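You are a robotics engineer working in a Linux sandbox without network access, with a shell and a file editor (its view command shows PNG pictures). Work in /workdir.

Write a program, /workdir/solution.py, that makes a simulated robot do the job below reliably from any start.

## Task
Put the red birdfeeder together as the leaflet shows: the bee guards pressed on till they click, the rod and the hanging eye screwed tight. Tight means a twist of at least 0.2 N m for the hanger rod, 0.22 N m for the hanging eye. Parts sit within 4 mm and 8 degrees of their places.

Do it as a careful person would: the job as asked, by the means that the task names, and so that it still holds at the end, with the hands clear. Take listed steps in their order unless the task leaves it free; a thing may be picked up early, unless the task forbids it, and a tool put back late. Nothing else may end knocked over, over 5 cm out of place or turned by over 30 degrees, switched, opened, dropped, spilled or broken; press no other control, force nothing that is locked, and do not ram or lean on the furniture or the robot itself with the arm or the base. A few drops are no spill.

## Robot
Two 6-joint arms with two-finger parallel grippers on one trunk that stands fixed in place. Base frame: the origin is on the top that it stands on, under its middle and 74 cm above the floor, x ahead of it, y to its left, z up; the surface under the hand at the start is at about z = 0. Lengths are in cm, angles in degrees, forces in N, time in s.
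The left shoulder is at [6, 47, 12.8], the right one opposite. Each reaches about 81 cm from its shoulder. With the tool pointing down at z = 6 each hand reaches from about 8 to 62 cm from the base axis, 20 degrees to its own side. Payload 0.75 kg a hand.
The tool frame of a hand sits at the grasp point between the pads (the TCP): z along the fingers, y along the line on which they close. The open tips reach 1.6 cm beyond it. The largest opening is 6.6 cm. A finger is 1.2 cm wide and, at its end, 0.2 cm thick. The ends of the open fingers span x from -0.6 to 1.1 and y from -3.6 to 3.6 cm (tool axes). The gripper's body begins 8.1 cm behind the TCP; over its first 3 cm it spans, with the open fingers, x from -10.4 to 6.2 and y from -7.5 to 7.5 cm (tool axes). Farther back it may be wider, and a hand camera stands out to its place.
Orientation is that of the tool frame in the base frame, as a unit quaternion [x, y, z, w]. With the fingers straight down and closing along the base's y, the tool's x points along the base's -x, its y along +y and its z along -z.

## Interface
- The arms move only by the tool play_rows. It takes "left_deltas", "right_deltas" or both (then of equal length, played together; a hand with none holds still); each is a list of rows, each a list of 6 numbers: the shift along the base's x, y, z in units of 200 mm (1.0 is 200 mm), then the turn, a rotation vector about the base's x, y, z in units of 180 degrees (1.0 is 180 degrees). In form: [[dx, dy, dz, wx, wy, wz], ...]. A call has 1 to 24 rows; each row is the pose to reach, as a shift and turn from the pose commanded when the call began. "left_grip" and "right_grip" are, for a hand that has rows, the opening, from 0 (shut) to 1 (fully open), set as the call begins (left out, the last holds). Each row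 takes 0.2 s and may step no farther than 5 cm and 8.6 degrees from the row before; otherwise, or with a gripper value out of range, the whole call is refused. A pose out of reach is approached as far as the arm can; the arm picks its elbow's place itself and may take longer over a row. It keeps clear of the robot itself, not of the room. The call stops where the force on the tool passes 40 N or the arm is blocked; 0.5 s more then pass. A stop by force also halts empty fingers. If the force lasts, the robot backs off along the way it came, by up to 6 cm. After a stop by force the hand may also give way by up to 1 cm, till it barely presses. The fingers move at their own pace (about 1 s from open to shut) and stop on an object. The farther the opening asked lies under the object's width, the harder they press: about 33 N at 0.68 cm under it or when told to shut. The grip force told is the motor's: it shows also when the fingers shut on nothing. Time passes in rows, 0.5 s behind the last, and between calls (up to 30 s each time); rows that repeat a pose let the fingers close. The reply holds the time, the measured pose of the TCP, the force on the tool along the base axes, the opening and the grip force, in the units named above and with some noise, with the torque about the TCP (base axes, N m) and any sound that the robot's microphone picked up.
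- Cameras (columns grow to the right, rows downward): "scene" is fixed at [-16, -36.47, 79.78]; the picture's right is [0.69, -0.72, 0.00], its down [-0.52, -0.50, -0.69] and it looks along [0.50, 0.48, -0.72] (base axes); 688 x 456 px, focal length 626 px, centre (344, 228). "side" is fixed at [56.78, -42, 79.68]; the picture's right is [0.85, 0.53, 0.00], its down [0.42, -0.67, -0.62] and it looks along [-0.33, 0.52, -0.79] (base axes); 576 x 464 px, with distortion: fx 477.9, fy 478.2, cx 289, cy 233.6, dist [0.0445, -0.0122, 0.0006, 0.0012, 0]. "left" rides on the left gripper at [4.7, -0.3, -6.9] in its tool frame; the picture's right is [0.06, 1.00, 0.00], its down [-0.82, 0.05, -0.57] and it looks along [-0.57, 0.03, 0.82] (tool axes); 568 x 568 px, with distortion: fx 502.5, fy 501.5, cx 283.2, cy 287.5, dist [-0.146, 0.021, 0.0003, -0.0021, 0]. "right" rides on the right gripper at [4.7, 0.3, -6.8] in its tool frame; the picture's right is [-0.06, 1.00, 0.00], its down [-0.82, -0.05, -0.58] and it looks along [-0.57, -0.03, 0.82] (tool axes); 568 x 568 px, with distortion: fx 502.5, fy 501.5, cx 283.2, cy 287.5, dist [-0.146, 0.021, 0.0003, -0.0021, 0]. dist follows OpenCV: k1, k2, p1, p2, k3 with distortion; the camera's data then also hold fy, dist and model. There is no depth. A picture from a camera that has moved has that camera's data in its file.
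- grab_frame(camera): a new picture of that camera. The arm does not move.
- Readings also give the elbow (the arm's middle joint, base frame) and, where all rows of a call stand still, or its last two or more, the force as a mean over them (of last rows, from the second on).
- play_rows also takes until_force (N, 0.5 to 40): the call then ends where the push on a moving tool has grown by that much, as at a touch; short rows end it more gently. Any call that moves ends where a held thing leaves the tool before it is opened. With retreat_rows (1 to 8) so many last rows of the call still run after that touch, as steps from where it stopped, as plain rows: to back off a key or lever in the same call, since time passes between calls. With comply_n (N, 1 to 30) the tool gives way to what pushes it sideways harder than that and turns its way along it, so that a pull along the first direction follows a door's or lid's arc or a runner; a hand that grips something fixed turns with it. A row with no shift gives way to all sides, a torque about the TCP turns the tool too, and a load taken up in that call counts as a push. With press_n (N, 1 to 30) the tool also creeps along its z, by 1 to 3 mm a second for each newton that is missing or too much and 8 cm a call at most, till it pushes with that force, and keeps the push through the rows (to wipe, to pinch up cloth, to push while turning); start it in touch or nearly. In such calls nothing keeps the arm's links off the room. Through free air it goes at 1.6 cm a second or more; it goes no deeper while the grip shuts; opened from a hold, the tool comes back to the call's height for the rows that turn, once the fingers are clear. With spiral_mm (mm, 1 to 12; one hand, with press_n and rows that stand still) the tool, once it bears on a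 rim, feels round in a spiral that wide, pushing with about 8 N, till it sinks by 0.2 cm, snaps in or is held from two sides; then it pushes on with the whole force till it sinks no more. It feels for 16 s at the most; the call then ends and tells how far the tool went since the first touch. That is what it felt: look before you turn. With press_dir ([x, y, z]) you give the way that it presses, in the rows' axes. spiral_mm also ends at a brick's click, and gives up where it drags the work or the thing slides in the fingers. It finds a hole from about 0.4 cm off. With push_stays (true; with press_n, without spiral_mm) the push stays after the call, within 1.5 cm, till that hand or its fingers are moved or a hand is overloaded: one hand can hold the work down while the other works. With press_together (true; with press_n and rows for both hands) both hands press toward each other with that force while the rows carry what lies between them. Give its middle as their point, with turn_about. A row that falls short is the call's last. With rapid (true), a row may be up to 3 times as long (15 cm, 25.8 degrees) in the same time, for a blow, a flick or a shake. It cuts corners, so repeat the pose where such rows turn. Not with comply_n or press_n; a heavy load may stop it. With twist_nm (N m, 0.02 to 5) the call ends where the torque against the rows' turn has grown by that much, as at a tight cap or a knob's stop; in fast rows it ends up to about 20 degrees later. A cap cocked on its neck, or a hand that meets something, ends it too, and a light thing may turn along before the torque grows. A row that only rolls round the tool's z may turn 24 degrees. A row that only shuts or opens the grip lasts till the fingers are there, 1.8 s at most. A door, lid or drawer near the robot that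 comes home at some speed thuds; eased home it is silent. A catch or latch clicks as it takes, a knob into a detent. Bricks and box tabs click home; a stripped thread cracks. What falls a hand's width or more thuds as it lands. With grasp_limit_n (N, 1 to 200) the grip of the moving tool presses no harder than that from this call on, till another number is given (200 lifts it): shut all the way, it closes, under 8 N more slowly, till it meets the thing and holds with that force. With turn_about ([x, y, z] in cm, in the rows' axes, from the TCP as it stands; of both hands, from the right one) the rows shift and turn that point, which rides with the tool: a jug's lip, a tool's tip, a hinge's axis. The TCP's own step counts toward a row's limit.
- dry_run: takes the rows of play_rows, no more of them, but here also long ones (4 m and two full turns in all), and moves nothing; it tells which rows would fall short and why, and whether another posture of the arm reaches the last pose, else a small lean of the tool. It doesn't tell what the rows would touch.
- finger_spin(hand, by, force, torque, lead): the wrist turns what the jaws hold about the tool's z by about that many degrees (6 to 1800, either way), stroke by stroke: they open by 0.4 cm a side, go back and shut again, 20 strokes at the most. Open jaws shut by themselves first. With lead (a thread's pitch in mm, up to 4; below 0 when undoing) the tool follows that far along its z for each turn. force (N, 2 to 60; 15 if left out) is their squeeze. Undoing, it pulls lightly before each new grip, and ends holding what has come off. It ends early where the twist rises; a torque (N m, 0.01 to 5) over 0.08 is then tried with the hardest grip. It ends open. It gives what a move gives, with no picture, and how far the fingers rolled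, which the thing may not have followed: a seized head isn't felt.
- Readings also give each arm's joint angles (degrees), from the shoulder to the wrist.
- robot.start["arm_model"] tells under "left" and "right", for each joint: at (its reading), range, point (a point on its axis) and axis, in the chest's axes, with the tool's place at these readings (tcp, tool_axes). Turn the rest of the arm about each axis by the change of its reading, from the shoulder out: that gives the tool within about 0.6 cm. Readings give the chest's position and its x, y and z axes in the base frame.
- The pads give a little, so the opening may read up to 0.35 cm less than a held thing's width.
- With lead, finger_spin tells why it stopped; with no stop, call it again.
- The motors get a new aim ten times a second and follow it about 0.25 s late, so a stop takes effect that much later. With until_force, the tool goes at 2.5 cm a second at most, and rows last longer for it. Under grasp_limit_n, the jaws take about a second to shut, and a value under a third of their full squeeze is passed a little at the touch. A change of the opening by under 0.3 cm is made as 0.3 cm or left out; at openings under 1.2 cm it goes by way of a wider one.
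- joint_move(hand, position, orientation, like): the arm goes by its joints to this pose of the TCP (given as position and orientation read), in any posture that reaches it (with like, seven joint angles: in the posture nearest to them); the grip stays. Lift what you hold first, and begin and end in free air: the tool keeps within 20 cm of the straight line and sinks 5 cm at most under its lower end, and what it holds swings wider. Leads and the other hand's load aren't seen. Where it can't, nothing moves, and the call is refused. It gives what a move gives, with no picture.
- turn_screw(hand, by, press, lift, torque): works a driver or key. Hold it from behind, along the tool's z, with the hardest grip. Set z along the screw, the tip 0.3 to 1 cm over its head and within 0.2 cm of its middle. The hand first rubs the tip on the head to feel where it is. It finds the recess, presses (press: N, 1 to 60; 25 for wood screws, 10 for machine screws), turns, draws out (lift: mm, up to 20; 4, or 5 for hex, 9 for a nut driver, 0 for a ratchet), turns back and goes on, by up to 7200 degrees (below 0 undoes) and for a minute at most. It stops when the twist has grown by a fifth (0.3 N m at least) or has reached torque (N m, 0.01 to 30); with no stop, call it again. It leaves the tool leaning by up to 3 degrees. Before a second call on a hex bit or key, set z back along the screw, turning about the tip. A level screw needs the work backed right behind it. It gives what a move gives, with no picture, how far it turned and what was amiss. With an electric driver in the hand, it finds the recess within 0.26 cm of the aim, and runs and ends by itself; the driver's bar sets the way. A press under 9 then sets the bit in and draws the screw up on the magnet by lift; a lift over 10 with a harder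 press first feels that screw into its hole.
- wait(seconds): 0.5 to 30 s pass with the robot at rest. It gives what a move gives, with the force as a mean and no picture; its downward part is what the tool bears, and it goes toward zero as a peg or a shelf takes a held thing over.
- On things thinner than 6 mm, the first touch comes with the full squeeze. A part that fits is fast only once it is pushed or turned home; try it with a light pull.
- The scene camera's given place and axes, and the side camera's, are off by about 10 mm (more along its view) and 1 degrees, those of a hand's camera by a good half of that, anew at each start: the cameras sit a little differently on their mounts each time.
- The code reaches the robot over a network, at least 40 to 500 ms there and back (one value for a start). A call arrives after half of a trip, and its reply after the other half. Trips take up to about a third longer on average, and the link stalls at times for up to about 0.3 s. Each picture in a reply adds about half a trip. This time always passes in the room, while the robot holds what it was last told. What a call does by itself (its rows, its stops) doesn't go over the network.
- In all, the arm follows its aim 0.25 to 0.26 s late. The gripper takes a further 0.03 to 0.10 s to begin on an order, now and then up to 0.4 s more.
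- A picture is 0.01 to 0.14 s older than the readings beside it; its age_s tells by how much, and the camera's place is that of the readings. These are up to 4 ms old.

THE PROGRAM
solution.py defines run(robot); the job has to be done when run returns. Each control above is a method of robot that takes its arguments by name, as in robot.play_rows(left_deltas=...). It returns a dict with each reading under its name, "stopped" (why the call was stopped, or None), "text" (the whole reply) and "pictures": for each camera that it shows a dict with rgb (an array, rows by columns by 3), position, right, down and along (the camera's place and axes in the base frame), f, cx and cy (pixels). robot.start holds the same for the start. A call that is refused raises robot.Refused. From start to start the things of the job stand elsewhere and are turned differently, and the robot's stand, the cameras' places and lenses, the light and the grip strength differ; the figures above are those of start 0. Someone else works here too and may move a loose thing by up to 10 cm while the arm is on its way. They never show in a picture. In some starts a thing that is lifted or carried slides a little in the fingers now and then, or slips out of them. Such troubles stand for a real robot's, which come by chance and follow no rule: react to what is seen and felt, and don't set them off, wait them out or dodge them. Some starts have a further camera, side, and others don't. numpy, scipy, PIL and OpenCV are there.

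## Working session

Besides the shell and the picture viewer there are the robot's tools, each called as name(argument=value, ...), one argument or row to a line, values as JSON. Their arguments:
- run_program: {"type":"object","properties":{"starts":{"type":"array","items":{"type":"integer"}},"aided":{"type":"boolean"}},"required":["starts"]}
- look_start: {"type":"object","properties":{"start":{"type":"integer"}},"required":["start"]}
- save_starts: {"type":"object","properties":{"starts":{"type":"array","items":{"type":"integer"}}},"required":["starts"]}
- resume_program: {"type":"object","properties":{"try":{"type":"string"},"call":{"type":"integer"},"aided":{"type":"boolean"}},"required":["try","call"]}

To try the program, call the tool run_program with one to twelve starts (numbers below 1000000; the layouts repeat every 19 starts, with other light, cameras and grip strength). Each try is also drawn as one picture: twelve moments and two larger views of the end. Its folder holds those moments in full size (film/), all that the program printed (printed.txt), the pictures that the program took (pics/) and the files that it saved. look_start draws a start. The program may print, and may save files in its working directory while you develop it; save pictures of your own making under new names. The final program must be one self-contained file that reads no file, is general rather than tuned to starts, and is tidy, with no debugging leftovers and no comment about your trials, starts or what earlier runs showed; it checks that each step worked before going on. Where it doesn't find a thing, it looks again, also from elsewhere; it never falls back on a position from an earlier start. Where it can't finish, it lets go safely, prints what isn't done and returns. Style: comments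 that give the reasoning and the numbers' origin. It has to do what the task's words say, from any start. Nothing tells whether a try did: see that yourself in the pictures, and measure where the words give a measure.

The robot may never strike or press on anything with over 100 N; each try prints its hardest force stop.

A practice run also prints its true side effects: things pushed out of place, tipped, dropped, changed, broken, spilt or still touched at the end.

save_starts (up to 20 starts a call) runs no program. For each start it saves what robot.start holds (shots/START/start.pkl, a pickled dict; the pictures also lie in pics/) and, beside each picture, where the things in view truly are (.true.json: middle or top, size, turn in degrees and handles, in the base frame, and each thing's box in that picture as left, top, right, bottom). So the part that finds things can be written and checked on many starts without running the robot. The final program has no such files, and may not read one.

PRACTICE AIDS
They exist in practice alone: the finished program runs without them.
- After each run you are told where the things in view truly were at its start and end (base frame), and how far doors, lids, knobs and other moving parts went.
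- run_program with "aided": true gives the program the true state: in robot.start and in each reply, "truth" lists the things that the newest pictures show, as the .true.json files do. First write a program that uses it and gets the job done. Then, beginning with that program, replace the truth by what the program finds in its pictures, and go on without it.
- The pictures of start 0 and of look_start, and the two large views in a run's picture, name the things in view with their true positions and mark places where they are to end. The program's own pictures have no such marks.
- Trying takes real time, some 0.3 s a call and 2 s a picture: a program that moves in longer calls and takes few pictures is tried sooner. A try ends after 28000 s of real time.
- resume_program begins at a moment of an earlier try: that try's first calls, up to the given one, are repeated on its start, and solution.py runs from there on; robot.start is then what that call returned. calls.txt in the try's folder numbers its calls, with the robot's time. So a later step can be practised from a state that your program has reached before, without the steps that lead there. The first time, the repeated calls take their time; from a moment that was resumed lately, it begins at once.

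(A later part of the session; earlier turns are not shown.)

```bash
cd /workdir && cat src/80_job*
```

```text
# -------------------------------------------------------------------- the job

@dataclass
class Seat:
    """How a kind of part goes onto the feeder. The heights were measured with the fingers."""
    target: Kind            # what it is put over
    foot: float             # the height of the part's foot once it is on
    home: float = None      # and once it is screwed home
    lean: tuple = (-24, 24)         # how far the hand may lean
    sight: tuple = (-0.25, 0, 1)    # a line of sight past the held part, in the tool frame

    @property
    def top(self):
        return self.target.height


# Leaning back, the camera could not see past the cover; leaning more with a guard, the tips would meet its flower.
SEATS = {COVER: Seat(POST, 2.6, lean=(0, 8), sight=(-1.66, 0, 1)),
         FLOWER: Seat(PEG, 3.8),
         GUARD: Seat(PEG, 4.7, lean=(-16, 16)),
         ROD: Seat(STUD, 6.1, 5.5, lean=(0, 0)),
         MOAT: Seat(ROD_TOP, 12.7, sight=(-0.24, 0.35, 1)),
         EYE: Seat(ROD_TIP, 15.6, 15.3, lean=(0, 0))}
# An upright hand reaches over the rod's top up to 52 cm from its shoulder; the feeder may yet slide.
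WORK_REACH = 50.5
# The reading of the twist holds 0.06 N m of the wrist's own friction and 0.02 N m of noise.
# This leaves about 0.29 N m in the thread, a third more than the eye needs.
TIGHT = 0.35
TIP = np.array([0.3, 0, 1.6])       # the middle of the shut fingertips, in the tool frame
UPRIGHT = AXES[LEANS == 0][0]


class Job(Hands):
    def __init__(self, robot):
        super().__init__(robot)
        self.pegs = None        # their places, and how many parts each one bears, while that is sure
        self.first_peg = 0.0    # its bearing, by which the pegs keep their order while the cover turns a little
        self.pressed = 0        # the guards are pressed in that order

    @property
    def dish(self):
        return max(self.candidates(DISH), key=lambda part: part.sightings)

    @property
    def main(self):
        """The arm that does the screwing."""
        return self.nearest(self.dish.place)

    def inspect(self, arm):
        """Look at the feeder from above, while it has no rod: where it is, and what is on it."""
        dish = self.dish
        shot = self.regard(arm, dish.place + 5 * UP, 22)
        covered = COVER.shows(shot, dish.place + SEATS[COVER].foot * UP) > 0.8
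        middle = (STUD if covered else POST).measure(shot, dish.place, 1.5)
        if not middle:
            dish.sightings = 0
            raise Trouble("the feeder isn't where it was")
        dish.place = middle.place
        self.loose[COVER.name] = int(not covered)
        if not covered:
            return
        # The five pegs stand 5 cm from the middle. Each has a dark dot on top, unless a guard hides it.
        # Glare makes the red cover as pale as a flower, but only a flower has an edge.
        round_about = dish.place + circle(5.0, 0, 360)
        pale = shot.rgb[..., 2] / (shot.rgb[..., 0] + 0.1) * ramp(shot.rgb[..., 0], 0.35, 0.5)

        def around(image, r, z):
            return shot.read(shot.project(round_about[:, None] + circle(r, z, 16)), image)

        flower = np.median(around(pale, 1.25, 4.9) - around(pale, 2.05, 4.9), 1)
        guard = around(shot.tint("yellow"), 0.4, 6.4).mean(1)
        dot = (around(shot.tint("dim"), 0.07, PEG.height) - around(shot.tint("dim"), 0.27, PEG.height)).mean(1)
        best = (flower + guard + 2 * dot).reshape(5, 72).sum(0).argmax()
        self.first_peg += wrap(best - self.first_peg, 72)
        pegs = (round(self.first_peg) + 72 * np.arange(5)) % 360
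        parts = np.where(guard[pegs] > 0.25, 2, flower[pegs] > 0.25)
        DBG.append(('pegs', flower[pegs], guard[pegs], dot[pegs]))
        if (dot[pegs][parts == 0] > 0.08).sum() < (parts == 0).sum() - 2:
            raise Trouble("the cover's pegs aren't to be seen")
        self.pegs = round_about[pegs], parts
        self.loose[FLOWER.name], self.loose[GUARD.name] = (parts < 1).sum(), (parts < 2).sum()

    def lookout(self, arm, kind, place, R, held):
        """Where the TCP has to be for the camera to see a place of the feeder past the held part."""
        seat = SEATS[kind]
        sight, camera = R @ seat.sight, R @ arm.camera[0]
        z = self.room.top + 1.2 - held[..., 2:] + camera[..., 2:]
        return place + seat.top * UP + sight * (z - seat.top) / sight[..., 2:] - camera

    def fits(self, arm, kind, places, without):
        """The cost of setting a part on the feeder, by place, lean and yaw."""
        shape, places, without = hand(kind.opening, kind), places[:, None, None], [self.dish, *without]
        seated = places + SEATS[kind].foot * UP + grasp(kind, AXES)
        poses = [seated, seated + hover(kind, AXES), self.lookout(arm, kind, places, AXES, -grasp(kind, AXES))]
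        cost = np.max([self.room.cost(arm, p, AXES, shape, without) for p in poses], 0)
        cost[:, (LEANS < SEATS[kind].lean[0]) | (LEANS > SEATS[kind].lean[1])] = np.inf
        return cost

    def routes(self, kind, places, part):
        """The arms that may set a part on the places, what that costs them, and what it costs from other spots."""
        arms = [self.main] if kind in (ROD, EYE) else self.arms
        fits = np.array([self.fits(arm, kind, places, [part]) for arm in arms])
        setting = fits.min((1, 3))[:, None, :, None]

        def onward(spots):
            cost = (np.array([self.room.holds(arm, kind, spots, [part]) for arm in arms]) + setting).min((0, 2))
            return np.minimum(cost, np.roll(cost, len(YAWS) // 2, 1)) if not kind.round else cost.min(1)[:, None] + 0 * YAWS

        return arms, fits, onward

    def fetch(self, kind, places):
        """Pick up a part with an arm that can set it on one of the places; gives the arm, place and axes.

        Where no arm can do both with ease, the part is first moved to a spot that suits.
        """
        parts, moved = self.candidates(kind), False
        while True:
            plans = []
            for part in parts:
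                arms, fits, onward = self.routes(kind, places, part)
                cost = np.array([self.room.grips(arm, part) for arm in arms]) + fits.min((1, 3))[..., None]
                # Far parts go first, while the pegs that their arm can reach are still free.
                rank = min(cost.min(), 99) if cost.min() > 4 else -apart(part.place, self.main.shoulder)
                plans.append((rank, part, cost, fits, onward))
            _, part, cost, fits, onward = min(plans, key=lambda plan: plan[0])
            if moved or cost.min() <= 4 or not self.carry(part, onward, cost.min() + 1):
                break
            parts, moved = [part], True
        if not np.isfinite(cost.min()):
            raise Trouble(f"no arm gets the {kind.name} to its place")
        a, lean, yaw = least(cost)
        place, second = least(fits[a, :, lean])
        self.pick(arms[a], part, AXES[lean, yaw])
        return arms[a], places[place], AXES[lean, second]

    def sight(self, arm, place, R):
        """Look past the held part at where it is to go; gives the top of that."""
        kind, seat = arm.load.kind, SEATS[arm.load.kind]
        self.travel(arm, self.lookout(arm, kind, place, R, R @ arm.held), R)
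        shot = arm.look()
        yaw = arm.load.yaw + bearing(-R[:, 0]) - bearing(-arm.upright[:, 0])
        held = kind.measure(shot, arm.spot(arm.held), 0.5, yaw, held=True)
        if not held or apart(held.place, arm.spot(arm.held)) > 0.12:
            raise Trouble(f"the {kind.name} has moved in the fingers")
        target = seat.target.measure(shot, place, 0.9)
        if not target:
            self.dish.sightings = 0
            raise Trouble(f"the {seat.target.name} isn't where it was")
        # The flat view past the cover can only confirm the place.
        return at_height(place if kind is COVER else target.place, seat.top)

    def insert(self, arm, target, R):
        """Lower the held part over the target; tells whether it went down to its seat."""
        seat = SEATS[arm.load.kind]
        arm.approach(target, arm.held, R, 0.08)
        # A part that misses stays on top, where the soft arm presses it with 9 N for each cm too far.
        entry = max(seat.foot, seat.top - 0.75)
        if arm.sink(arm.held, entry - 0.2) > 0.55:
            return False
        if entry > seat.foot + 1:       # too long a way for the shoulder's arc
            arm.move(at_height(target, seat.foot + 0.3) - R @ arm.held, R, step=0.5, until_force=10)
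        if entry > seat.foot:
            arm.sink(arm.held, seat.foot - 0.2)
        return abs(arm.spot(arm.held)[2] - seat.foot) < 0.4

    def mount(self, kind, places):
        """Set a part on one of the places; gives the arm, which still holds it."""
        arm, place, R = self.fetch(kind, places)
        self.pegs = None
        for _ in range(3):
            target = self.sight(arm, place, R)
            if self.insert(arm, target, R):
                self.loose[kind.name] -= 1
                self.room.top = max(self.room.top, SEATS[kind].foot + kind.height)
                if SEATS[kind].target is not PEG:
                    self.dish.place = at_height(target, 0)
                return arm
            arm.sink(arm.held, SEATS[kind].top + 0.7)
        raise Trouble(f"the {kind.name} doesn't go on")

    def return_to(self, arm, kind):
        """Take the open hand down to a part that already sits on its thread."""
        R = AXES[least(self.fits(arm, kind, self.dish.place[None], [])[0])]
        foot = self.dish.place + SEATS[kind].foot * UP
        self.travel(arm, foot + grasp(kind, R) + hover(kind, R), R, 6.6)
        seen = kind.measure(arm.look(), foot, 2.0)
        if not seen:
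            self.dish.sightings = 0
            raise Trouble(f"the {kind.name} isn't where it was")
        self.dish.place = at_height(seen.place, 0)
        R = R if kind.round else turn([0, 0, wrap(seen.yaw - bearing(-R[:, 0]), 180)]) @ R
        arm.approach(seen.place + kind.grip[1] * UP, kind.pad, R, 0.3, kind.opening)

    def regrip(self, arm, kind, foot):
        """Find the part on its thread between the open fingers, and close them squarely on it."""
        yaw = bearing(-arm.pose()[1][:, 0])
        seen = kind.measure(arm.look(), at_height(self.dish.place, foot), 0.8, yaw, held=True)
        if not seen:
            raise Trouble(f"the {kind.name} isn't between the fingers")
        self.dish.place = at_height(seen.place, 0)
        target, R = seen.place + kind.grip[1] * UP, tool_axes(yaw if kind.round else seen.yaw)
        if apart(target, arm.spot(kind.pad)) > 0.15 or np.linalg.norm(turn_of(R @ arm.pose()[1].T)[:2]) > 1.2:
            arm.approach(target, kind.pad, R, 0.1)
        if abs(arm.spot(kind.pad)[2] - target[2]) > 0.15:
            arm.sink(kind.pad, target[2])
        arm.grip(0)
        if abs(arm.width - kind.width) > 0.35:
            raise Trouble(f"the fingers didn't close on the {kind.name} as they should")

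    def tighten(self, arm):
        """Turn on in small steps and read the twist at rest; tells whether it gets tight in this stroke.

        Only the table's friction holds the feeder, with 0.02 N m for each N of push. That spares the
        thread; where the feeder turns along too early, the push is raised.
        """
        for push in (17, 21, 25):
            arm.bear(-push * UP)
            twists = []
            while len(twists) < 7 and arm.spin_left() > 5:
                arm.spin(5, step=2.5)
                twists.append(arm.torque[2])
                if twists[-1] > TIGHT + 0.03 or sum(twists[-2:]) > 2 * TIGHT:
                    return True
            if max(twists, default=0) < 0.12:
                break
        return False

    def screw(self, arm, kind):
        """Screw the part in the hand tight: quick strokes run the thread down till the twist rises."""
        seat, turned = SEATS[kind], 0.0
        period = 10 if kind.round else 180      # the eye's ring has to pass between the fingers
        for _ in range(20):
            arm.load, stroke = None, arm.spin_left()
            arm.bear(-12 * UP)
            snug = arm.spin(stroke, twist_nm=0.15)["stopped"] or arm.torque[2] > 0.17
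            tight = snug and self.tighten(arm)
            turned += stroke - arm.spin_left()
            arm.ease()
            arm.grip(kind.opening)
            if tight:
                arm.move(arm.pose()[0] + hover(kind, arm.pose()[1]), step=2.0)
                return
            arm.spin(-((330 - arm.spin_left()) // period * period))
            self.regrip(arm, kind, max(seat.foot - turned / 3600, seat.home))        # the pitch is 1 mm
        raise Trouble(f"the {kind.name} doesn't get tight")

    # The steps. Each starts from what is seen, so that it can be taken up again after any trouble.

    def place_dish(self):
        """Leave the dish where it is, unless no arm could work over the top of its rod there."""
        dish = self.dish
        if apart(dish.place, self.main.shoulder) > WORK_REACH:
            handy = self.nearest(self.candidates(COVER)[0].place)

            def onward(spots):
                far = [np.linalg.norm((spots - arm.shoulder)[:, :2], axis=1) for arm in self.arms]
                cost = np.min([np.where(f < WORK_REACH - 1, 3.0 * (arm is not handy), np.inf) for f, arm in zip(far, self.arms)], 0)
                return (cost + 0.5 * np.linalg.norm(spots - dish.place, axis=1))[:, None] + 0 * YAWS

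            if not self.carry(dish, onward, 20):
                raise Trouble("there is no room for the dish within reach")
        self.inspect(self.main)

    def fit_cover(self):
        if self.loose[COVER.name]:
            self.release(self.mount(COVER, self.dish.place[None]))
        self.inspect(self.main)
        if self.loose[COVER.name]:
            raise Trouble("the cover isn't on the dish")

    def fit_on_peg(self, kind, left):
        """Add flowers or guards till only so many are left."""
        under = [FLOWER, GUARD].index(kind)
        if not self.pegs:
            self.inspect(self.main)
        if self.loose[kind.name] > left:
            places, parts = self.pegs
            if under not in parts:
                raise Trouble(f"no peg is ready for a {kind.name}")
            arm = self.mount(kind, places[parts == under])
            self.release(arm)
            self.inspect(arm if apart(arm.shoulder, self.dish.place) < 60 else self.main)
        if self.loose[kind.name] > left:
            raise Trouble(f"the {kind.name} isn't on its peg")

    def press_guard(self):
        """Press the next guard with the shut fingertips till it clicks; between the pads it would slide first."""
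        if not self.pegs:
            self.inspect(self.main)
        foot = self.pegs[0][self.pressed] + SEATS[GUARD].foot * UP
        p = foot + (GUARD.height + 3.5) * UP - UPRIGHT @ TIP
        a, yaw = least([self.room.cost(arm, p, UPRIGHT, hand(0)) + 0.5 * (arm is not self.busy) for arm in self.arms])
        arm, R = self.arms[a], UPRIGHT[yaw]
        self.travel(arm, p[yaw], R, 0)
        guard = GUARD.measure(arm.look(), foot, 1.2)
        if not guard:
            raise Trouble("the bee guard isn't on its peg")
        top, clicks = guard.place + GUARD.height * UP, arm.clicks
        arm.approach(top, TIP, R, 0.12)
        arm.sink(TIP, top[2] - 0.2)
        # The push leans inward, since the pegs stand near the dish's tipping edge.
        way = unit(0.12 * unit(at_height(self.dish.place - top, 0)) - UP)
        for force in range(15, 60, 4):
            stopped = arm.push(force * way)["stopped"]
            # A call is stopped at 40 N, and the click takes 0.1 cm: tips that sink more have slid off.
            if arm.clicks > clicks or stopped or -arm.force @ way > 34 or arm.spot(TIP)[2] < top[2] - 0.5:
                break
        arm.ease()
        arm.sink(TIP, top[2] + 1)
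        if arm.clicks == clicks:
            raise Trouble("the bee guard didn't click")
        self.pressed += 1

    def screw_on(self, kind):
        if self.loose[kind.name]:
            arm = self.mount(kind, self.dish.place[None])
        else:
            arm = self.main
            self.return_to(arm, kind)
            self.regrip(arm, kind, (SEATS[kind].foot + SEATS[kind].home) / 2)
        self.screw(arm, kind)

    def fit_moat(self):
        self.room.top = ROD_TOP.height
        if self.loose[MOAT.name]:
            arm = self.mount(MOAT, self.dish.place[None])
            self.release(arm)
            self.loose[MOAT.name] = int(MOAT.shows(arm.look(), self.dish.place + SEATS[MOAT].foot * UP) < 0.5)
        if self.loose[MOAT.name]:
            raise Trouble("the moat isn't on the rod")

    def fit_eye(self):
        part = self.loose[EYE.name] and self.candidates(EYE)[0]
        if part and part.kind is LYING_EYE:
            onward = self.routes(EYE, self.dish.place[None], part)[2]
            if not self.carry(part, onward, 9, stand=True):
                # Lay it down afresh, where the tilted hand has room for it.
                self.carry(part, lambda spots: self.room.holds(self.main, LYING_EYE, spots, [part], TILTED)[:, 0])
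                if not self.carry(part, onward, stand=True):
                    raise Trouble("there is no room to stand the eye up")
        self.screw_on(EYE)

    def recover(self):
        """Free the working hand, and find whatever has gone missing."""
        arm, self.pegs = self.busy, None
        if arm:
            if arm.strain.any():
                arm.ease()
            if arm.load:
                arm.grip(0)
            if arm.load and arm.width < 0.8:
                arm.load.place, arm.load.sightings = at_height(arm.spot(arm.held), 0), 0
                self.room.parts.append(arm.load)
                arm.load = None
            if not arm.load:
                arm.grip(min(arm.width + 2.2, 6.6))
            p, R = arm.pose()
            arm.move(arm.within_reach(p + 1.5 * UP, R))
            arm.reckon()
            if arm.load:
                self.put_aside(arm)
        for part in [part for part in self.room.parts if not part.sightings]:
            self.search(part.kind, part.place)

    def persist(self, step, *arguments):
        """Take a step, and take it up again after each trouble; tells whether it got done."""
        for attempt in range(8):
            try:
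                if attempt:
                    self.recover()
                step(*arguments)
                return True
            except (Trouble, self.arms[0].robot.Refused) as trouble:
                print(f"Trouble: {trouble}.")
        return False

    def finish(self):
        if self.busy:
            self.rest(self.busy)


def run(robot):
    job = Job(robot)
    steps = [("looking the table over", job.survey), ("the dish", job.place_dish), ("the cover", job.fit_cover),
             *[(f"{kind.name} {5 - left}", job.fit_on_peg, kind, left) for kind in (FLOWER, GUARD) for left in range(4, -1, -1)],
             *[(f"pressing bee guard {n}", job.press_guard) for n in range(1, 6)],
             ("the rod", job.screw_on, ROD), ("the moat", job.fit_moat), ("the eye", job.fit_eye)]
    while steps and job.persist(*steps[0][1:]):
        steps.pop(0)
    if steps:
        print("Not done:", ", ".join(step[0] for step in steps))
        job.persist(job.recover)
    else:
        print("The feeder is put together.")
    job.persist(job.finish)
```

```bash
cd /workdir && cat src/10_head* src/20_arm*
```

```text
from dataclasses import dataclass

import cv2
import numpy as np
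from scipy.spatial.transform import Rotation

UP = np.array([0.0, 0.0, 1.0])


class Trouble(Exception):
    """A step that didn't work and that the caller may try again."""


def unit(v):
    return v / np.linalg.norm(v, axis=-1, keepdims=True)


def turn(vector):
    """Rotation matrix of a rotation vector in degrees."""
    return cv2.Rodrigues(np.radians(np.asarray(vector, float)))[0]


def turn_of(matrix):
    """Rotation vector in degrees of a rotation matrix."""
    return Rotation.from_matrix(matrix).as_rotvec(degrees=True)


def heading(degrees):
    return np.array([np.cos(np.radians(degrees)), np.sin(np.radians(degrees)), 0.0])


def bearing(v):
    return float(np.degrees(np.arctan2(v[1], v[0])))


def wrap(degrees, period=360.0):
    return (degrees + period / 2) % period - period / 2


def ramp(value, low, high):
    return np.clip((value - low) / (high - low), 0, 1)


def at_height(p, z):
    return np.array([p[0], p[1], z], float)


def apart(a, b):
    """Distance as seen from above."""
    return float(np.hypot(a[0] - b[0], a[1] - b[1]))


def least(costs):
    """The index of the lowest cost."""
    return np.unravel_index(np.argmin(costs), np.shape(costs))


def tool_axes(yaw, lean=0.0):
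    """Fingers down and the camera looking toward yaw; lean swings the tips that way."""
    return turn([0, 0, yaw]) @ turn([0, 180 - lean, 0])


# ------------------------------------------------------------------ the arms

MOVING = [0, 1, 3, 4, 5, 6]      # the third of the seven readings is no joint here
# Half the angle by which each joint trails its command through friction, in
# degrees, measured by moving to and fro in small steps.
SLACK = np.array([0.27, 0.52, 0.44, 0.12, 0.10, 0.20])
# N m for each degree that a joint is commanded beyond its place, measured by pressing.
STIFFNESS = np.array([2.0, 4.3, 4.3, 1.3, 1.6, 1.3])
# The most that is asked between shoulder and wrist, in cm; the straight arm has 60.6.
STRETCH = 59.3
# What the readings don't know of an arm, and how large each error tends to be: the zero of the
# six joints and the tilt of its foot (degrees), the place of its foot (cm), and the place (cm)
# and turn (degrees) of the camera on its mount.
LIKELY = np.array([1.5, 0.5, 0.5, 3, 1.5, 4] + [0.3] * 5 + [0.6] * 6)


def camera_of(picture):
    axes = np.c_[picture["right"], picture["down"], picture["along"]]
    return np.array(picture["position"], float), Rotation.from_matrix(axes).as_matrix()


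class Arm:
    """One arm: its kinematics, the errors of its readings, and moves in true coordinates."""

    def __init__(self, robot, side):
        self.robot, self.side = robot, side
        model, start = robot.start["arm_model"][side], robot.start
        chest = np.array(start["chest position"])
        self.q0 = np.array(model["at"])[MOVING]
        self.limits = np.array(model["range"])[MOVING]
        self.points = np.array(model["point"])[MOVING] + chest
        self.axes = unit(np.array(model["axis"])[MOVING])
        self.tcp0 = np.array(model["tcp"]) + chest
        self.tool0 = Rotation.from_matrix(np.array(model["tool_axes"]).T).as_matrix()
        self.shoulder = self.points[1]
        self.clockwise = np.sign(self.axes[5] @ self.tool0[:, 2])       # the arms count in mirror image
        self.links = np.linalg.norm(np.diff(np.r_[self.points[[1, 2, 4]], [self.tcp0]], axis=0), axis=1)
        self.errors = np.zeros(len(LIKELY))
        self.trail = np.zeros(6)        # where each joint's command lies within its slack
        self.sag = np.zeros(6)          # the share of each command that bears the arm's weight
        self.strain = np.zeros(6)       # and the share that makes the present push
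        # The part in the hand, its foot in the tool frame, and tool axes with which it stands upright.
        self.load = self.held = self.upright = None
        self.clicks = 0
        self.take(start)
        self.command = self.q.copy()
        c, R = camera_of(start["pictures"][side])
        self.camera = (c - self.read_p) @ self.read_R, self.read_R.T @ R      # in the tool frame, as read

    def take(self, reply):
        """Keep the readings of a reply."""
        side = self.side
        self.read_p = np.array(reply[side + "_position"], float)
        self.read_R = Rotation.from_quat(reply[side + "_orientation"]).as_matrix()
        self.q = np.array(reply[side + "_joint angles"], float)[MOVING]
        self.width = reply[side + "_grip_width"]
        self.force = np.array(reply[side + "_ft_force"], float)
        self.torque = np.array(reply[side + "_ft_torque"], float)
        self.clicks += any(word in reply["text"].partition("heard")[2] for word in ("snap", "click"))

    def chain(self, q):
        """Tool pose, and a point and the direction of each joint's axis, at angles q."""
        R, t, points, axes = np.eye(3), np.zeros(3), [], []
        for point, axis, angle in zip(self.points, self.axes, q - self.q0):
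            points.append(R @ point + t)
            axes.append(R @ axis)
            step = turn(axis * angle)
            t, R = t + R @ (point - step @ point), R @ step
        return R @ self.tcp0 + t, R @ self.tool0, np.array(points), np.array(axes)

    def jacobian(self, q):
        """Tool shift (cm) and turn (degrees) per degree of each joint."""
        p, _, points, axes = self.chain(q)
        return np.vstack([np.radians(np.cross(axes, p - points)).T, axes.T])

    def solve(self, p, R, q):
        """True joint angles near q for a pose, or None where there are none."""
        q = np.array(q, float)
        for _ in range(40):
            p1, R1 = self.chain(q)[:2]
            miss = np.r_[p - p1, turn_of(R @ R1.T)]
            if np.abs(miss).max() < 1e-3:
                return q
            J = self.jacobian(q)
            step = np.linalg.solve(J.T @ J + 1e-5 * np.eye(6), J.T @ miss)
            q += step * min(1.0, 25 / np.abs(step).max())
        return None

    def wrist(self, p, R):
        """From the shoulder to the wrist."""
        return p - self.links[2] * R[..., 2] - self.shoulder

    def awkward(self, p, R):
        """How hard the arm finds these poses, from 0 to about 1; infinite near a joint's limit."""
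        wrist, along = self.wrist(p, R), R[..., 2]
        far, across = np.linalg.norm(wrist, axis=-1), unit(np.cross(UP, wrist))
        dip = np.arccos(np.minimum(far / self.links[:2].sum(), 1))[..., None]
        forearm = np.cos(dip) * unit(wrist) + np.sin(dip) * np.cross(across, unit(wrist))
        hinge = np.cross(forearm, along)
        bend = np.degrees(np.arccos(np.clip((forearm * along).sum(-1), -1, 1)))
        twist = np.degrees(np.arctan2((along * across).sum(-1), (hinge * across).sum(-1)))
        roll = np.degrees(np.arctan2((hinge * R[..., 0]).sum(-1), (hinge * R[..., 1]).sum(-1)))
        fine = (far > 16) & (far < STRETCH) & (bend > 25) & (bend < 118) & (abs(twist) < 110) & (abs(roll) < 155)
        return np.where(fine, (roll / 155) ** 2 + 0.5 * ramp(far, STRETCH - 5, STRETCH), np.inf)

    def within_reach(self, p, R):
        """The pose's place, drawn in toward the shoulder as far as the arm's length asks."""
        wrist = self.wrist(p, R)
        most = np.sqrt((STRETCH + 0.5) ** 2 - wrist[2] ** 2)
        return p - at_height(wrist, 0) * max(1 - most / np.hypot(*wrist[:2]), 0)

    def corrected(self, joints, p, R, errors):
        """Where a pose that was read with the joints' axes at joints lies under these errors."""
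        for point, axis, angle in zip(joints[0][::-1], joints[1][::-1], errors[5::-1]):
            step = turn(axis * angle)
            p, R = point + step @ (p - point), step @ R
        tilt = turn([errors[6], errors[7], 0])
        return self.shoulder + errors[8:11] + tilt @ (p - self.shoulder), tilt @ R

    def pose(self):
        return self.corrected(self.chain(self.q)[2:], self.read_p, self.read_R, self.errors)

    def reckon(self):
        """Make sure of the commanded pose. Rows are relative to it, and a stop moves it untold."""
        p0, R0 = self.chain(self.q)[:2]
        p1, R1 = self.chain(self.command)[:2]
        turned = Rotation.from_matrix(R1 @ R0.T @ self.read_R)
        try:
            self.take(self.robot.joint_move(
                hand=self.side, position=(self.read_p + p1 - p0).tolist(),
                orientation=turned.as_quat().tolist(), like=np.insert(self.q, 2, 0).tolist()))
        except self.robot.Refused:
            pass

    def play(self, commands, opening=None, **options):
        """Command these joint angles in turn, in as few rows as the rows' limits allow."""
        if opening is not None:
            options[self.side + "_grip"] = float(np.clip(opening / 6.6, 0, 1))
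        way = [self.command]
        for q in commands:
            (p0, R0), (p1, R1) = self.chain(way[-1])[:2], self.chain(q)[:2]
            if np.allclose(q[:5], way[-1][:5]):
                size = abs(q[5] - way[-1][5]) / 23.5
            else:
                size = max(np.linalg.norm(p1 - p0) / 4.7, np.linalg.norm(turn_of(R1 @ R0.T)) / 8.3)
            way += list(np.linspace(way[-1], q, int(size) + 2)[1:])
        for first in range(0, len(way) - 1, 24):
            part, lag = np.array(way[first:first + 25]), self.command - self.q
            (p0, R0), *poses = [self.chain(q)[:2] for q in part]
            rows = [np.r_[(p - p0) / 20, turn_of(R @ R0.T) / 180].tolist() for p, R in poses]
            reply = self.robot.play_rows(**{self.side + "_deltas": rows}, **options)
            self.take(reply)
            self.command = part[-1]
            if reply["stopped"] and "until_force" in options:
                # The command stays on the way, as far along as the tool got.
                fine = np.concatenate([np.linspace(a, b, 30) for a, b in zip(part, part[1:])])
                self.command = fine[np.linalg.norm(fine - self.q - lag, axis=1).argmin()]
            elif reply["stopped"]:
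                # Any other stop makes the measured pose the commanded one, which ends any push.
                self.command, self.strain, self.trail = self.q.copy(), np.zeros(6), np.zeros(6)
            if reply["stopped"]:
                break
        return reply

    def go(self, goals, opening=None, **options):
        """Take the joints through these readings, adding the slack wherever one turns back."""
        q, trail, commands = self.q, self.trail, []
        self.sag = self.command - self.strain - self.q - trail * SLACK
        for goal in goals:
            trail = np.clip(trail + (goal - q) / 0.04, -1, 1)
            commands.append(goal + self.sag + trail * SLACK)
            q = goal
        self.trail, self.strain = trail, np.zeros(6)
        return self.play(commands, opening, **options)

    def roll(self, p, R):
        """The tool's yaw against the arm's own direction, which is what the last joint has to give."""
        return wrap(bearing(-R[:, 0]) - bearing(p - self.shoulder))

    def line(self, start, goal, step=4.2):
        """Poses on the straight line to goal, turning the way round that the wrist allows."""
        (p0, R0), (p1, R1) = start, goal
        roll = self.roll(p1, R1) - self.roll(p0, R0)
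        spin = (wrap(roll) if abs(roll) > 345 else roll) + wrap(bearing(p1 - self.shoulder) - bearing(p0 - self.shoulder))
        swing = turn_of(turn([0, 0, -spin]) @ R1 @ R0.T)
        n = int(max(np.linalg.norm(p1 - p0) / step, np.hypot(spin, np.linalg.norm(swing)) / 7.5)) + 1
        return [(p0 + (p1 - p0) * s, turn([0, 0, spin * s]) @ turn(swing * s) @ R0)
                for s in np.arange(1, n + 1) / n]

    def follow(self, path, opening=None, **options):
        """Take the true tool through a list of poses."""
        q = here = self.solve(*self.pose(), self.q + self.errors[:6])
        goals = []
        for p, R in path:
            q = self.solve(p, R, q)
            if q is None or (q - self.errors[:6] < self.limits[:, 0]).any() or (q - self.errors[:6] > self.limits[:, 1]).any():
                raise Trouble("a pose is out of reach")
            goals.append(self.q + q - here)
        return self.go(goals, opening, **options)

    def move(self, p, R=None, step=4.2, opening=None, **options):
        here = self.pose()
        goal = np.asarray(p, float), here[1] if R is None else R
        return self.follow(self.line(here, goal, step), opening, **options)

    def spot(self, point):
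        p, R = self.pose()
        return p + R @ point

    def arc(self, spot):
        """The way a point of the tool goes for each cm that the shoulder lets it sink."""
        _, _, points, axes = self.chain(self.q + self.errors[:6])
        way = np.cross(axes[1], spot - points[1])
        return -way / way[2]

    def aim(self, target, point, within, tries=5):
        """Set a point of the tool where sinking will bring it to target; gives the miss that is left.

        Only the wrist moves: its joints stick least, and 3 mm at the tips are under a degree for them.
        """
        for attempt in range(tries + 1):
            spot = self.spot(point)
            miss = (target - spot - self.arc((spot + target) / 2) * (spot[2] - target[2]))[:2]
            if np.linalg.norm(miss) < within or attempt == tries:
                return float(np.linalg.norm(miss))
            _, _, points, axes = self.chain(self.q + self.errors[:6])
            lever = np.radians(np.cross(axes[3:5], spot - points[3:5]))[:, :2].T
            change = np.zeros(6)
            change[3:5] = np.clip(0.8 * np.linalg.solve(lever, miss), -2, 2)
            change[np.abs(change) < 0.06] = 0
            self.go([self.q + change])

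    def sink(self, point, z):
        """Take a point of the tool to the height z, or down onto what it meets; gives how far above z it ends.

        Only the shoulder moves: one sliding joint gives a clean arc, three give a zigzag.
        """
        for _ in range(3):
            depth, change = self.spot(point)[2] - z, np.zeros(6)
            change[1] = -depth / self.jacobian(self.q)[2, 1]
            n = int(abs(depth) / 0.5) + 1
            self.go([self.q + change * k / n for k in range(1, n + 1)])
            if abs(self.spot(point)[2] - z) < 0.27 or self.force[2] > 7:        # friction reads as up to 3 N
                break
        return self.spot(point)[2] - z

    def approach(self, target, point, R, within, opening=None):
        """Bring a point of the tool 0.5 cm over target, so that it sinks onto it with the axes R."""
        q = self.solve(target - R @ point, R, self.q + self.errors[:6])
        if q is None:
            raise Trouble("a pose is out of reach")
        q[1] += 1.1 / self.jacobian(q)[2, 1]        # a move lands up to 0.5 cm low
        self.move(*self.chain(q)[:2], step=2.0, opening=opening)
        self.sink(point, target[2] + 0.5)
        return self.aim(target, point, within)

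    def push(self, force, rows=3, **options):
        """Bear with this force on what the tool rests on, by commanding the soft joints beyond it.

        At rest on something, friction fades from the joints, so their slack is let out too.
        """
        strain = np.degrees(self.jacobian(self.q)[:3]).T @ force / 100 / STIFFNESS
        goal = self.command + strain - self.strain - self.trail * SLACK
        self.strain, self.trail = strain, np.zeros(6)
        return self.play(list(np.linspace(self.command, goal, rows + 1)[1:]) + [goal] * 2, **options)

    def bear(self, force):
        """Push, and make good once or twice what the reading shows to be missing along the push."""
        asked = np.array(force, float)
        for _ in range(3):
            reply = self.push(asked)
            missing = (force + self.force) @ unit(asked)
            if reply["stopped"] or abs(missing) < 2.5:
                break
            asked += missing * unit(asked)
        return reply

    def ease(self):
        """Stop pushing, where the tool has got to."""
        self.strain, self.trail = np.zeros(6), np.zeros(6)
        self.play(np.linspace(self.command, self.q + self.sag, 3)[1:])

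    def spin(self, degrees, step=23.0, **options):
        """Turn the last joint alone, clockwise; any push stays."""
        goal = self.command.copy()
        goal[5] += degrees * self.clockwise
        return self.play(np.linspace(self.command, goal, int(abs(degrees) / step) + 2)[1:], **options)

    def spin_left(self):
        """How far the last joint can still turn clockwise, short of its limit of 175 degrees."""
        return 165 - self.q[5] * self.clockwise

    def grip(self, opening, **options):
        return self.play([self.command], opening, **options)

    def look(self):
        return Shot(self, self.robot.grab_frame(camera=self.side)["pictures"][self.side])
```

```bash
cd /workdir && cat src/30_shot* src/40_find*
```

```text
# --------------------------------------------------------------- the pictures

class Shot:
    """A picture from a hand's camera, placed with the arm's present calibration."""

    def __init__(self, arm, picture):
        self.arm = arm
        self.focal = np.array([picture["f"], picture.get("fy", picture["f"])])
        self.middle = np.array([picture["cx"], picture["cy"]], float)
        self.dist = np.array(picture.get("dist", np.zeros(5)), float)
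        self.read_c, self.read_R = camera_of(picture)
        # An arm creeps a little after its move, so the picture holds the freshest reading of the tool.
        arm.read_R = self.read_R @ arm.camera[1].T
        arm.read_p = self.read_c - arm.read_R @ arm.camera[0]
        self.read_tool = arm.read_p, arm.read_R
        self.joints = arm.chain(arm.q)[2:]
        # The table is grey and fills most of the view: dividing by its colour takes out
        # the camera's brightness and cast, and leaves the table at about 1.
        rgb = picture["rgb"].astype(np.float32)
        some = rgb[::4, ::4].reshape(-1, 3)
        grey = some[(some.min(1) > 0.7 * some.max(1)) & (some.max(1) > 80)]
        self.rgb = rgb / (np.median(grey, 0) if len(grey) > 200 else np.float32(150))
        self.tints = {}
        self.place()

    def tint(self, colour):
        if colour not in self.tints:
            self.tints[colour] = tint(self.rgb, colour)
        return self.tints[colour]

    def posed(self, errors):
        """The camera's place and axes under the given errors of its arm."""
        return self.arm.corrected(self.joints, self.read_c + self.read_R @ errors[11:14],
                                  self.read_R @ turn(errors[14:]), errors)

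    def place(self):
        self.c, self.R = self.posed(self.arm.errors)
        self.tool = self.arm.corrected(self.joints, *self.read_tool, self.arm.errors)

    def project(self, points):
        """Pixels of points of the base frame; far outside the picture where there are none."""
        X = (np.asarray(points, float) - self.c) @ self.R
        depth = np.maximum(X[..., 2], 0.1)
        x, y = X[..., 0] / depth, X[..., 1] / depth
        k1, k2, p1, p2, k3 = self.dist
        r = np.minimum(x * x + y * y, 1.3)      # beyond this the lens formula folds back
        gain = 1 + r * (k1 + r * (k2 + r * k3))
        bent = np.stack([x * gain + 2 * p1 * x * y + p2 * (r + 2 * x * x),
                         y * gain + p1 * (r + 2 * y * y) + 2 * p2 * x * y], -1)
        return np.where((r < 1.3)[..., None], bent * self.focal + self.middle, -999.0)

    def rays(self, pixels):
        """Lines of sight in the camera's own axes, with a depth of 1."""
        K = np.array([[self.focal[0], 0, self.middle[0]], [0, self.focal[1], self.middle[1]], [0, 0, 1]])
        flat = cv2.undistortPointsIter(np.array(pixels, float).reshape(-1, 1, 2), K, self.dist,
                                       None, None, (3, 30, 1e-9)).reshape(-1, 2)
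        return np.c_[flat, np.ones(len(flat))]

    def on_level(self, pixels, z):
        sight = self.rays(pixels) @ self.R.T
        return self.c + sight * (z - self.c[2]) / np.minimum(sight[:, 2:], -0.05)

    def read(self, pixels, image=None):
        pixels = np.asarray(pixels, np.float32)
        return cv2.remap(self.rgb if image is None else image, pixels[..., 0], pixels[..., 1],
                         cv2.INTER_LINEAR, borderMode=cv2.BORDER_CONSTANT, borderValue=0)

    def from_above(self, low, high, z, step, image=None):
        """The level z as a map: rows run along x and columns along y."""
        x, y = np.meshgrid(np.arange(low[0], high[0], step), np.arange(low[1], high[1], step), indexing="ij")
        return self.read(self.project(np.stack([x, y, np.full_like(x, z)], -1)), image)


# ------------------------------------------------------------- finding things

def circle(r, z, n=32):
    angles = np.arange(n) * 2 * np.pi / n
    return np.c_[r * np.cos(angles), r * np.sin(angles), np.full(n, z)]


def drum(r, low, high):
    return np.r_[circle(r, low), circle(r, high)]


def hoop(r, thickness, n=24):
    """A level ring of round wire about the origin, in convex pieces."""
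    cuts = [np.array([(r + x) * spoke + y * UP for x, y, _ in circle(thickness / 2, 0, 8)])
            for spoke in circle(1, 0, n)]
    return [np.r_[cuts[k - 1], cuts[k]] for k in range(n)]


def tint(rgb, name):
    """How much each pixel looks like the named colour, from 0 to 1."""
    r, g, b = rgb[..., 0], rgb[..., 1], rgb[..., 2]
    if name == "red":
        return ramp((r - np.maximum(g, b)) / (r + 0.1), 0.15, 0.5)
    if name == "yellow":        # guards and brass
        return ramp((g - b) / (g + 0.1), 0.12, 0.45) * ramp(r / (g + 0.01), 0.8, 0.95) * ramp(g / (r + 0.01), 0.35, 0.5)
    if name == "green":
        return ramp((g - np.maximum(r, b)) / (g + 0.1), 0.05, 0.3)
    if name == "white":
        return ramp(rgb.min(-1), 0.5, 0.75) * ramp(rgb.min(-1) / (rgb.max(-1) + 0.01), 0.6, 0.75)
    if name == "black":
        return ramp(rgb.max(-1), 0.9, 0.45) * ramp(np.ptp(rgb, axis=-1) / (rgb.max(-1) + 0.1), 0.45, 0.25)
    return 1 - (r + g) / 2      # "dim", and not clipped, so that a hole's edge stays where it is


def islands(image):
    """An image without the patches that run out of it, as the black fingers and arms do."""
    labels = cv2.connectedComponents((image > 0.5).astype(np.uint8))[1]
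    edge = np.r_[labels[0], labels[-1], labels[:, 0], labels[:, -1]]
    return image * ~np.isin(labels, np.r_[0, edge])


def summit(three):
    """Where the parabola through three neighbours peaks."""
    return float(np.clip((three[2] - three[0]) / max(4 * three[1] - 2 * three[0] - 2 * three[2], 1e-9), -1, 1))


def match(shot, image, shape, place, reach, band=0.15):
    """Slide the outline of a shape (convex pieces about place) over an image, by reach at most.

    Gives the place where the image steps most across the outline, and that step. Only a
    narrow band along the outline counts, so a finger that hides a piece of it does no harm.
    """
    shape = [piece for piece in shape if shot.project(place + piece).min() > -900]
    if not shape:
        return place, 0.0
    points, cuts = np.concatenate(shape), np.cumsum([len(piece) for piece in shape])[:-1]
    middle = points.mean(0)
    for _ in range(2):
        corners = shot.project(place + points)
        if corners.min() < -900:
            return place, 0.0
        scale = shot.focal[0] / ((place + middle - shot.c) @ shot.R[:, 2])
        blur, play = max(band * scale, 1.3), int(reach * scale) + 2
        low = np.floor(corners.min(0) - 2.5 * blur)
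        size = (np.ceil(corners.max(0) + 2.5 * blur) - low + 1).astype(int)
        fine = np.zeros(size[::-1] * 3, np.uint8)
        for piece in np.split(np.rint(((corners - low) * 3 + 1) * 16).astype(np.int32), cuts):
            cv2.fillConvexPoly(fine, cv2.convexHull(piece), 255, cv2.LINE_8, 4)
        mask = cv2.resize(fine, tuple(size), interpolation=cv2.INTER_AREA).astype(np.float32) / 255
        kernel = cv2.GaussianBlur(mask, (0, 0), blur / 3) - cv2.GaussianBlur(mask, (0, 0), blur)
        window = cv2.getRectSubPix(image, tuple(size + 2 * play), tuple(low + (size - 1) / 2))
        steps = cv2.matchTemplate(window, kernel / (kernel * mask).sum(), cv2.TM_CCORR)
        row, column = np.array(np.unravel_index(steps[1:-1, 1:-1].argmax(), (2 * play - 1,) * 2)) + 1
        shift = np.array([column + summit(steps[row, column - 1:column + 2]),
                          row + summit(steps[row - 1:row + 2, column])]) - play
        place = shot.on_level(shot.project(place + middle) + shift, place[2] + middle[2])[0] - middle
        reach = min(reach, band)
    return place, float(steps[row, column])


# The stretch of table that the two arms can work on, and the cell size of maps of it.
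LOW, HIGH, CELL = np.array([-4.0, -56.0]), np.array([68.0, 64.0]), 0.25


@dataclass(eq=False)
class Kind:
    """A kind of part. Heights count from its foot."""
    name: str
    colour: str
    probe: tuple            # points that have its colour, and the share of them that has to show it
    body: tuple = None      # its outline in convex pieces, and the least step of colour across that
    hole: tuple = None      # its bore's radius and height, and the radius of the plain rim
    close: list = None      # the piece of its outline to go by between the fingers
    mark: tuple = None      # what gives it away from afar: a colour, inner and outer radius, height
    radius: float = 0.0
    height: float = 0.0
    grip: tuple = (0, 0)    # where it is gripped: how far along its yaw, and how high
    pad: tuple = (0.3, 0, 1.2)      # the point of the tool that goes there: the pads' middle, near the tips
    width: float = 0.0      # the opening that is then read
    round: bool = True

    @property
    def opening(self):
        return min(self.width + 2.2, 6.6)

    def shows(self, shot, place, yaw=0.0):
        points, share = self.probe
        pixels = shot.project(place + points @ turn([0, 0, yaw]).T)
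        return shot.read(pixels[None], shot.tint(self.colour)).mean() / share

    def find(self, shot):
        """All parts of this kind that a picture shows on the table."""
        colour, inner, outer, z = self.mark
        n = int((outer + 0.7) / CELL)
        far = np.hypot(*np.mgrid[-n:n + 1, -n:n + 1]) * CELL
        mark = (far >= inner) & (far <= outer)
        around = ~mark & (far >= inner - 0.7) & (far <= outer + 0.7)
        image, enough = (islands(shot.tint(colour)), 0.25) if colour == "black" else (shot.tint(colour), 0.15)
        votes = cv2.filter2D(shot.from_above(LOW, HIGH, z, CELL, image), -1, mark / mark.sum() - around / around.sum())
        peaks = np.argwhere((votes > enough) & (votes >= cv2.dilate(votes, np.ones((2 * n + 1,) * 2))))
        parts = []
        for guess in np.c_[LOW + peaks * CELL, np.zeros(len(peaks))]:
            # Seen flatter than 35 degrees, things hide their own holes and lie too far off to measure.
            if apart(guess, shot.c) < 1.43 * shot.c[2] and self.shows(shot, guess) > 0.6:
                part = self.measure(shot, guess, 0.7 if self.round else 2.0)
                if part and all(apart(part.place, other.place) > 1 for other in parts):
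                    parts.append(part)
        return parts

    def outline(self, shot, shape, place, reach, yaw):
        """Fit the outline; where the part isn't round, in finer and finer turns about yaw."""
        sweeps = [[0]] if self.round else [range(0, 360, 20)] * (yaw is None) + [(-14, -7, 0, 7, 14), (-3, 0, 3)]
        yaw = yaw or 0.0
        for sweep in sweeps:
            fits = [(*match(shot, shot.tint(self.colour), [piece @ turn([0, 0, yaw + by]).T for piece in shape],
                            place, reach), yaw + by) for by in sweep]
            place, step, yaw = max(fits, key=lambda fit: fit[1])
            reach = 0.4
        return place, step, yaw

    def measure(self, shot, guess, reach, yaw=None, held=False):
        """The part whose foot lies within about reach of guess, or None.

        The fingers hide much of a held part's outline and shade it, and its hole shows
        whatever lies below, so less is asked of it.
        """
        place, fit, strict = np.array(guess, float), 1.0, 0.4 if held else 1.0
        if self.body and not (held and self.hole):
            place, fit, yaw = self.outline(shot, held and self.close or self.body[0], place, reach, yaw)
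            DBG.append((self.name, 'body', fit))
            if fit < strict * self.body[1]:
                return None
            reach = 0.25
        if self.hole:
            r, z, rim = self.hole
            if held:
                own = np.median(shot.read(shot.project(place + circle(rim, z))[None])[0], 0)
                unlike = ramp(np.abs(shot.rgb - own).max(-1) / own.max(), 0.05, 0.25)
                place, step = match(shot, unlike, [circle(r, z)], place, reach, band=0.06)
                DBG.append((self.name, 'held', step))
                return Part(self, place) if step > 0.3 else None
            place, step = match(shot, shot.tint("dim"), [circle(r, z)], place, reach, band=min(0.12, r * 0.6))
            around = shot.project(place + circle(rim, z))[None]
            light, finger = 1 - shot.read(around, shot.tint("dim")), shot.read(around, shot.tint("black")).mean() > 0.5
            DBG.append((self.name, 'hole', step / max(np.median(light), 0.01), light.min() / max(np.median(light), 0.01)))
            if step < 0.33 * np.median(light) or light.min() < 0.7 * np.median(light) or finger:
                return None
        DBG.append((self.name, 'probe', self.shows(shot, place, yaw or 0.0)))
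        return Part(self, place, yaw or 0.0, fit) if self.shows(shot, place, yaw or 0.0) > strict else None

DBG = []

@dataclass(eq=False)
class Part:
    kind: Kind
    place: np.ndarray       # the middle of its foot
    yaw: float = 0.0
    fit: float = 1.0        # the step of colour across its outline
    sightings: int = 1      # none where it has gone missing


# The parts' sizes were measured in close-ups of the hand cameras.
DISH = Kind("dish", "red", (circle(9.55, 1.8), 0.3), body=([piece + 1.8 * UP for piece in hoop(9.55, 0.7)], 0.25),
            mark=("red", 9.25, 9.85, 1.8), radius=10.0, height=6.9, grip=(0, 3.8), width=1.15)
COVER = Kind("cover", "red", (np.r_[circle(2.5, 1.2), circle(4, 1.2)], 0.5), hole=(0.66, 2.9, 1.1),
             mark=("dim", 0, 0.66, 2.9), radius=7.45, height=2.9, grip=(0, 2.1), width=2.9)
FLOWER = Kind("flower", "white", (circle(0.9, 0.95), 0.9), hole=(0.44, 0.85, 0.75),
              mark=("dim", 0, 0.44, 0.85), radius=1.75, height=1.3, grip=(0, 0.8), width=3.25)
GUARD = Kind("bee guard", "yellow", (circle(0.4, 1.73), 0.35), hole=(0.18, 1.73, 0.38),
             body=([np.r_[drum(0.73, 0, 1.4), circle(0.5, 1.73)]], 0.6),
             mark=("yellow", 0, 0.8, 0.9), radius=0.75, height=1.73, grip=(0, 1.2), width=1.35)
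# The rod is gripped by its knurled base, with its top 0.4 cm short of the palm: its collar slips.
# What is screwed has to lie on the wrist's axis. The knurl mirrors what is around, the face above it doesn't.
ROD = Kind("rod", "yellow", (np.r_[circle(1, 2.2, 8), circle(0.6, 7.2, 8)], 0.6), close=[circle(1.32, 2.08)],
           body=([drum(1.3, 0, 2.2), drum(0.4, 2.2, 6.8), drum(0.9, 6.8, 7.2), drum(0.3, 7.2, 11.0)], 0.4),
           mark=("yellow", 0, 1.4, 1.1), radius=1.35, height=11.0, grip=(0, 2.1), pad=(0, 0, 1.2), width=2.55)
MOAT = Kind("moat", "green", (circle(2.1, 2.4), 0.6), hole=(0.36, 2.6, 0.58),
            body=([np.r_[circle(2.2, 0), circle(2.45, 2.4)]], 0.3),
            mark=("green", 0, 2.5, 1.3), radius=2.5, height=2.6, grip=(0, 1.8), width=4.85)
# The eye is a barrel with a ring on top. Its yaw is the way that the ring spans, or points as it lies.
EYE_BODY = [drum(1.28, 0, 1.9)] + [piece @ turn([90, 0, 0]) + 3.4 * UP for piece in hoop(1.37, 0.6, 16)]
EYE = Kind("eye", "black", (circle(0.8, 1.9), 0.55), body=(EYE_BODY, 0.3), mark=("black", 0, 1.4, 1.0),
           radius=1.7, height=5.1, grip=(0, 0.9), pad=(0, 0, 1.2), width=2.45, round=False)
LYING_EYE = Kind("eye", "black", (circle(0.7, 1.25) - [0.8, 0, 0], 0.4),
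                 body=([(piece - 2.55 * UP)[:, [2, 0, 1]] + 1.25 * UP for piece in EYE_BODY], 0.35),
                 mark=("black", 0, 1.6, 1.25), radius=2.7, height=2.6, grip=(0.85, 1.25), pad=(0.2, 0, 0.7),
                 width=3.2, round=False)

# What the parts go onto. Their heights count from the table.
POST = Kind("post", "yellow", (circle(0.1, 6.55), 0.3), body=([drum(0.6, 2.35, 5.35), drum(0.3, 5.35, 6.85)], 0.3), height=6.85)
STUD = Kind("stud", "yellow", POST.probe, body=([circle(0.6, 5.35), drum(0.3, 5.35, 6.85)], 0.3), height=6.85)
PEG = Kind("peg", "red", (circle(0.3, 5.4), 1e-3), hole=(0.16, 5.4, 0.27), height=5.4)
ROD_TOP = Kind("rod's top", "yellow", (circle(0.1, 16), 0.3), body=([drum(0.9, 12.3, 12.7), drum(0.3, 12.7, 16.5)], 0.3), height=16.5)
ROD_TIP = Kind("rod's tip", "yellow", ROD_TOP.probe, body=([drum(0.3, 15.3, 16.5)], 0.3), height=16.5)
```

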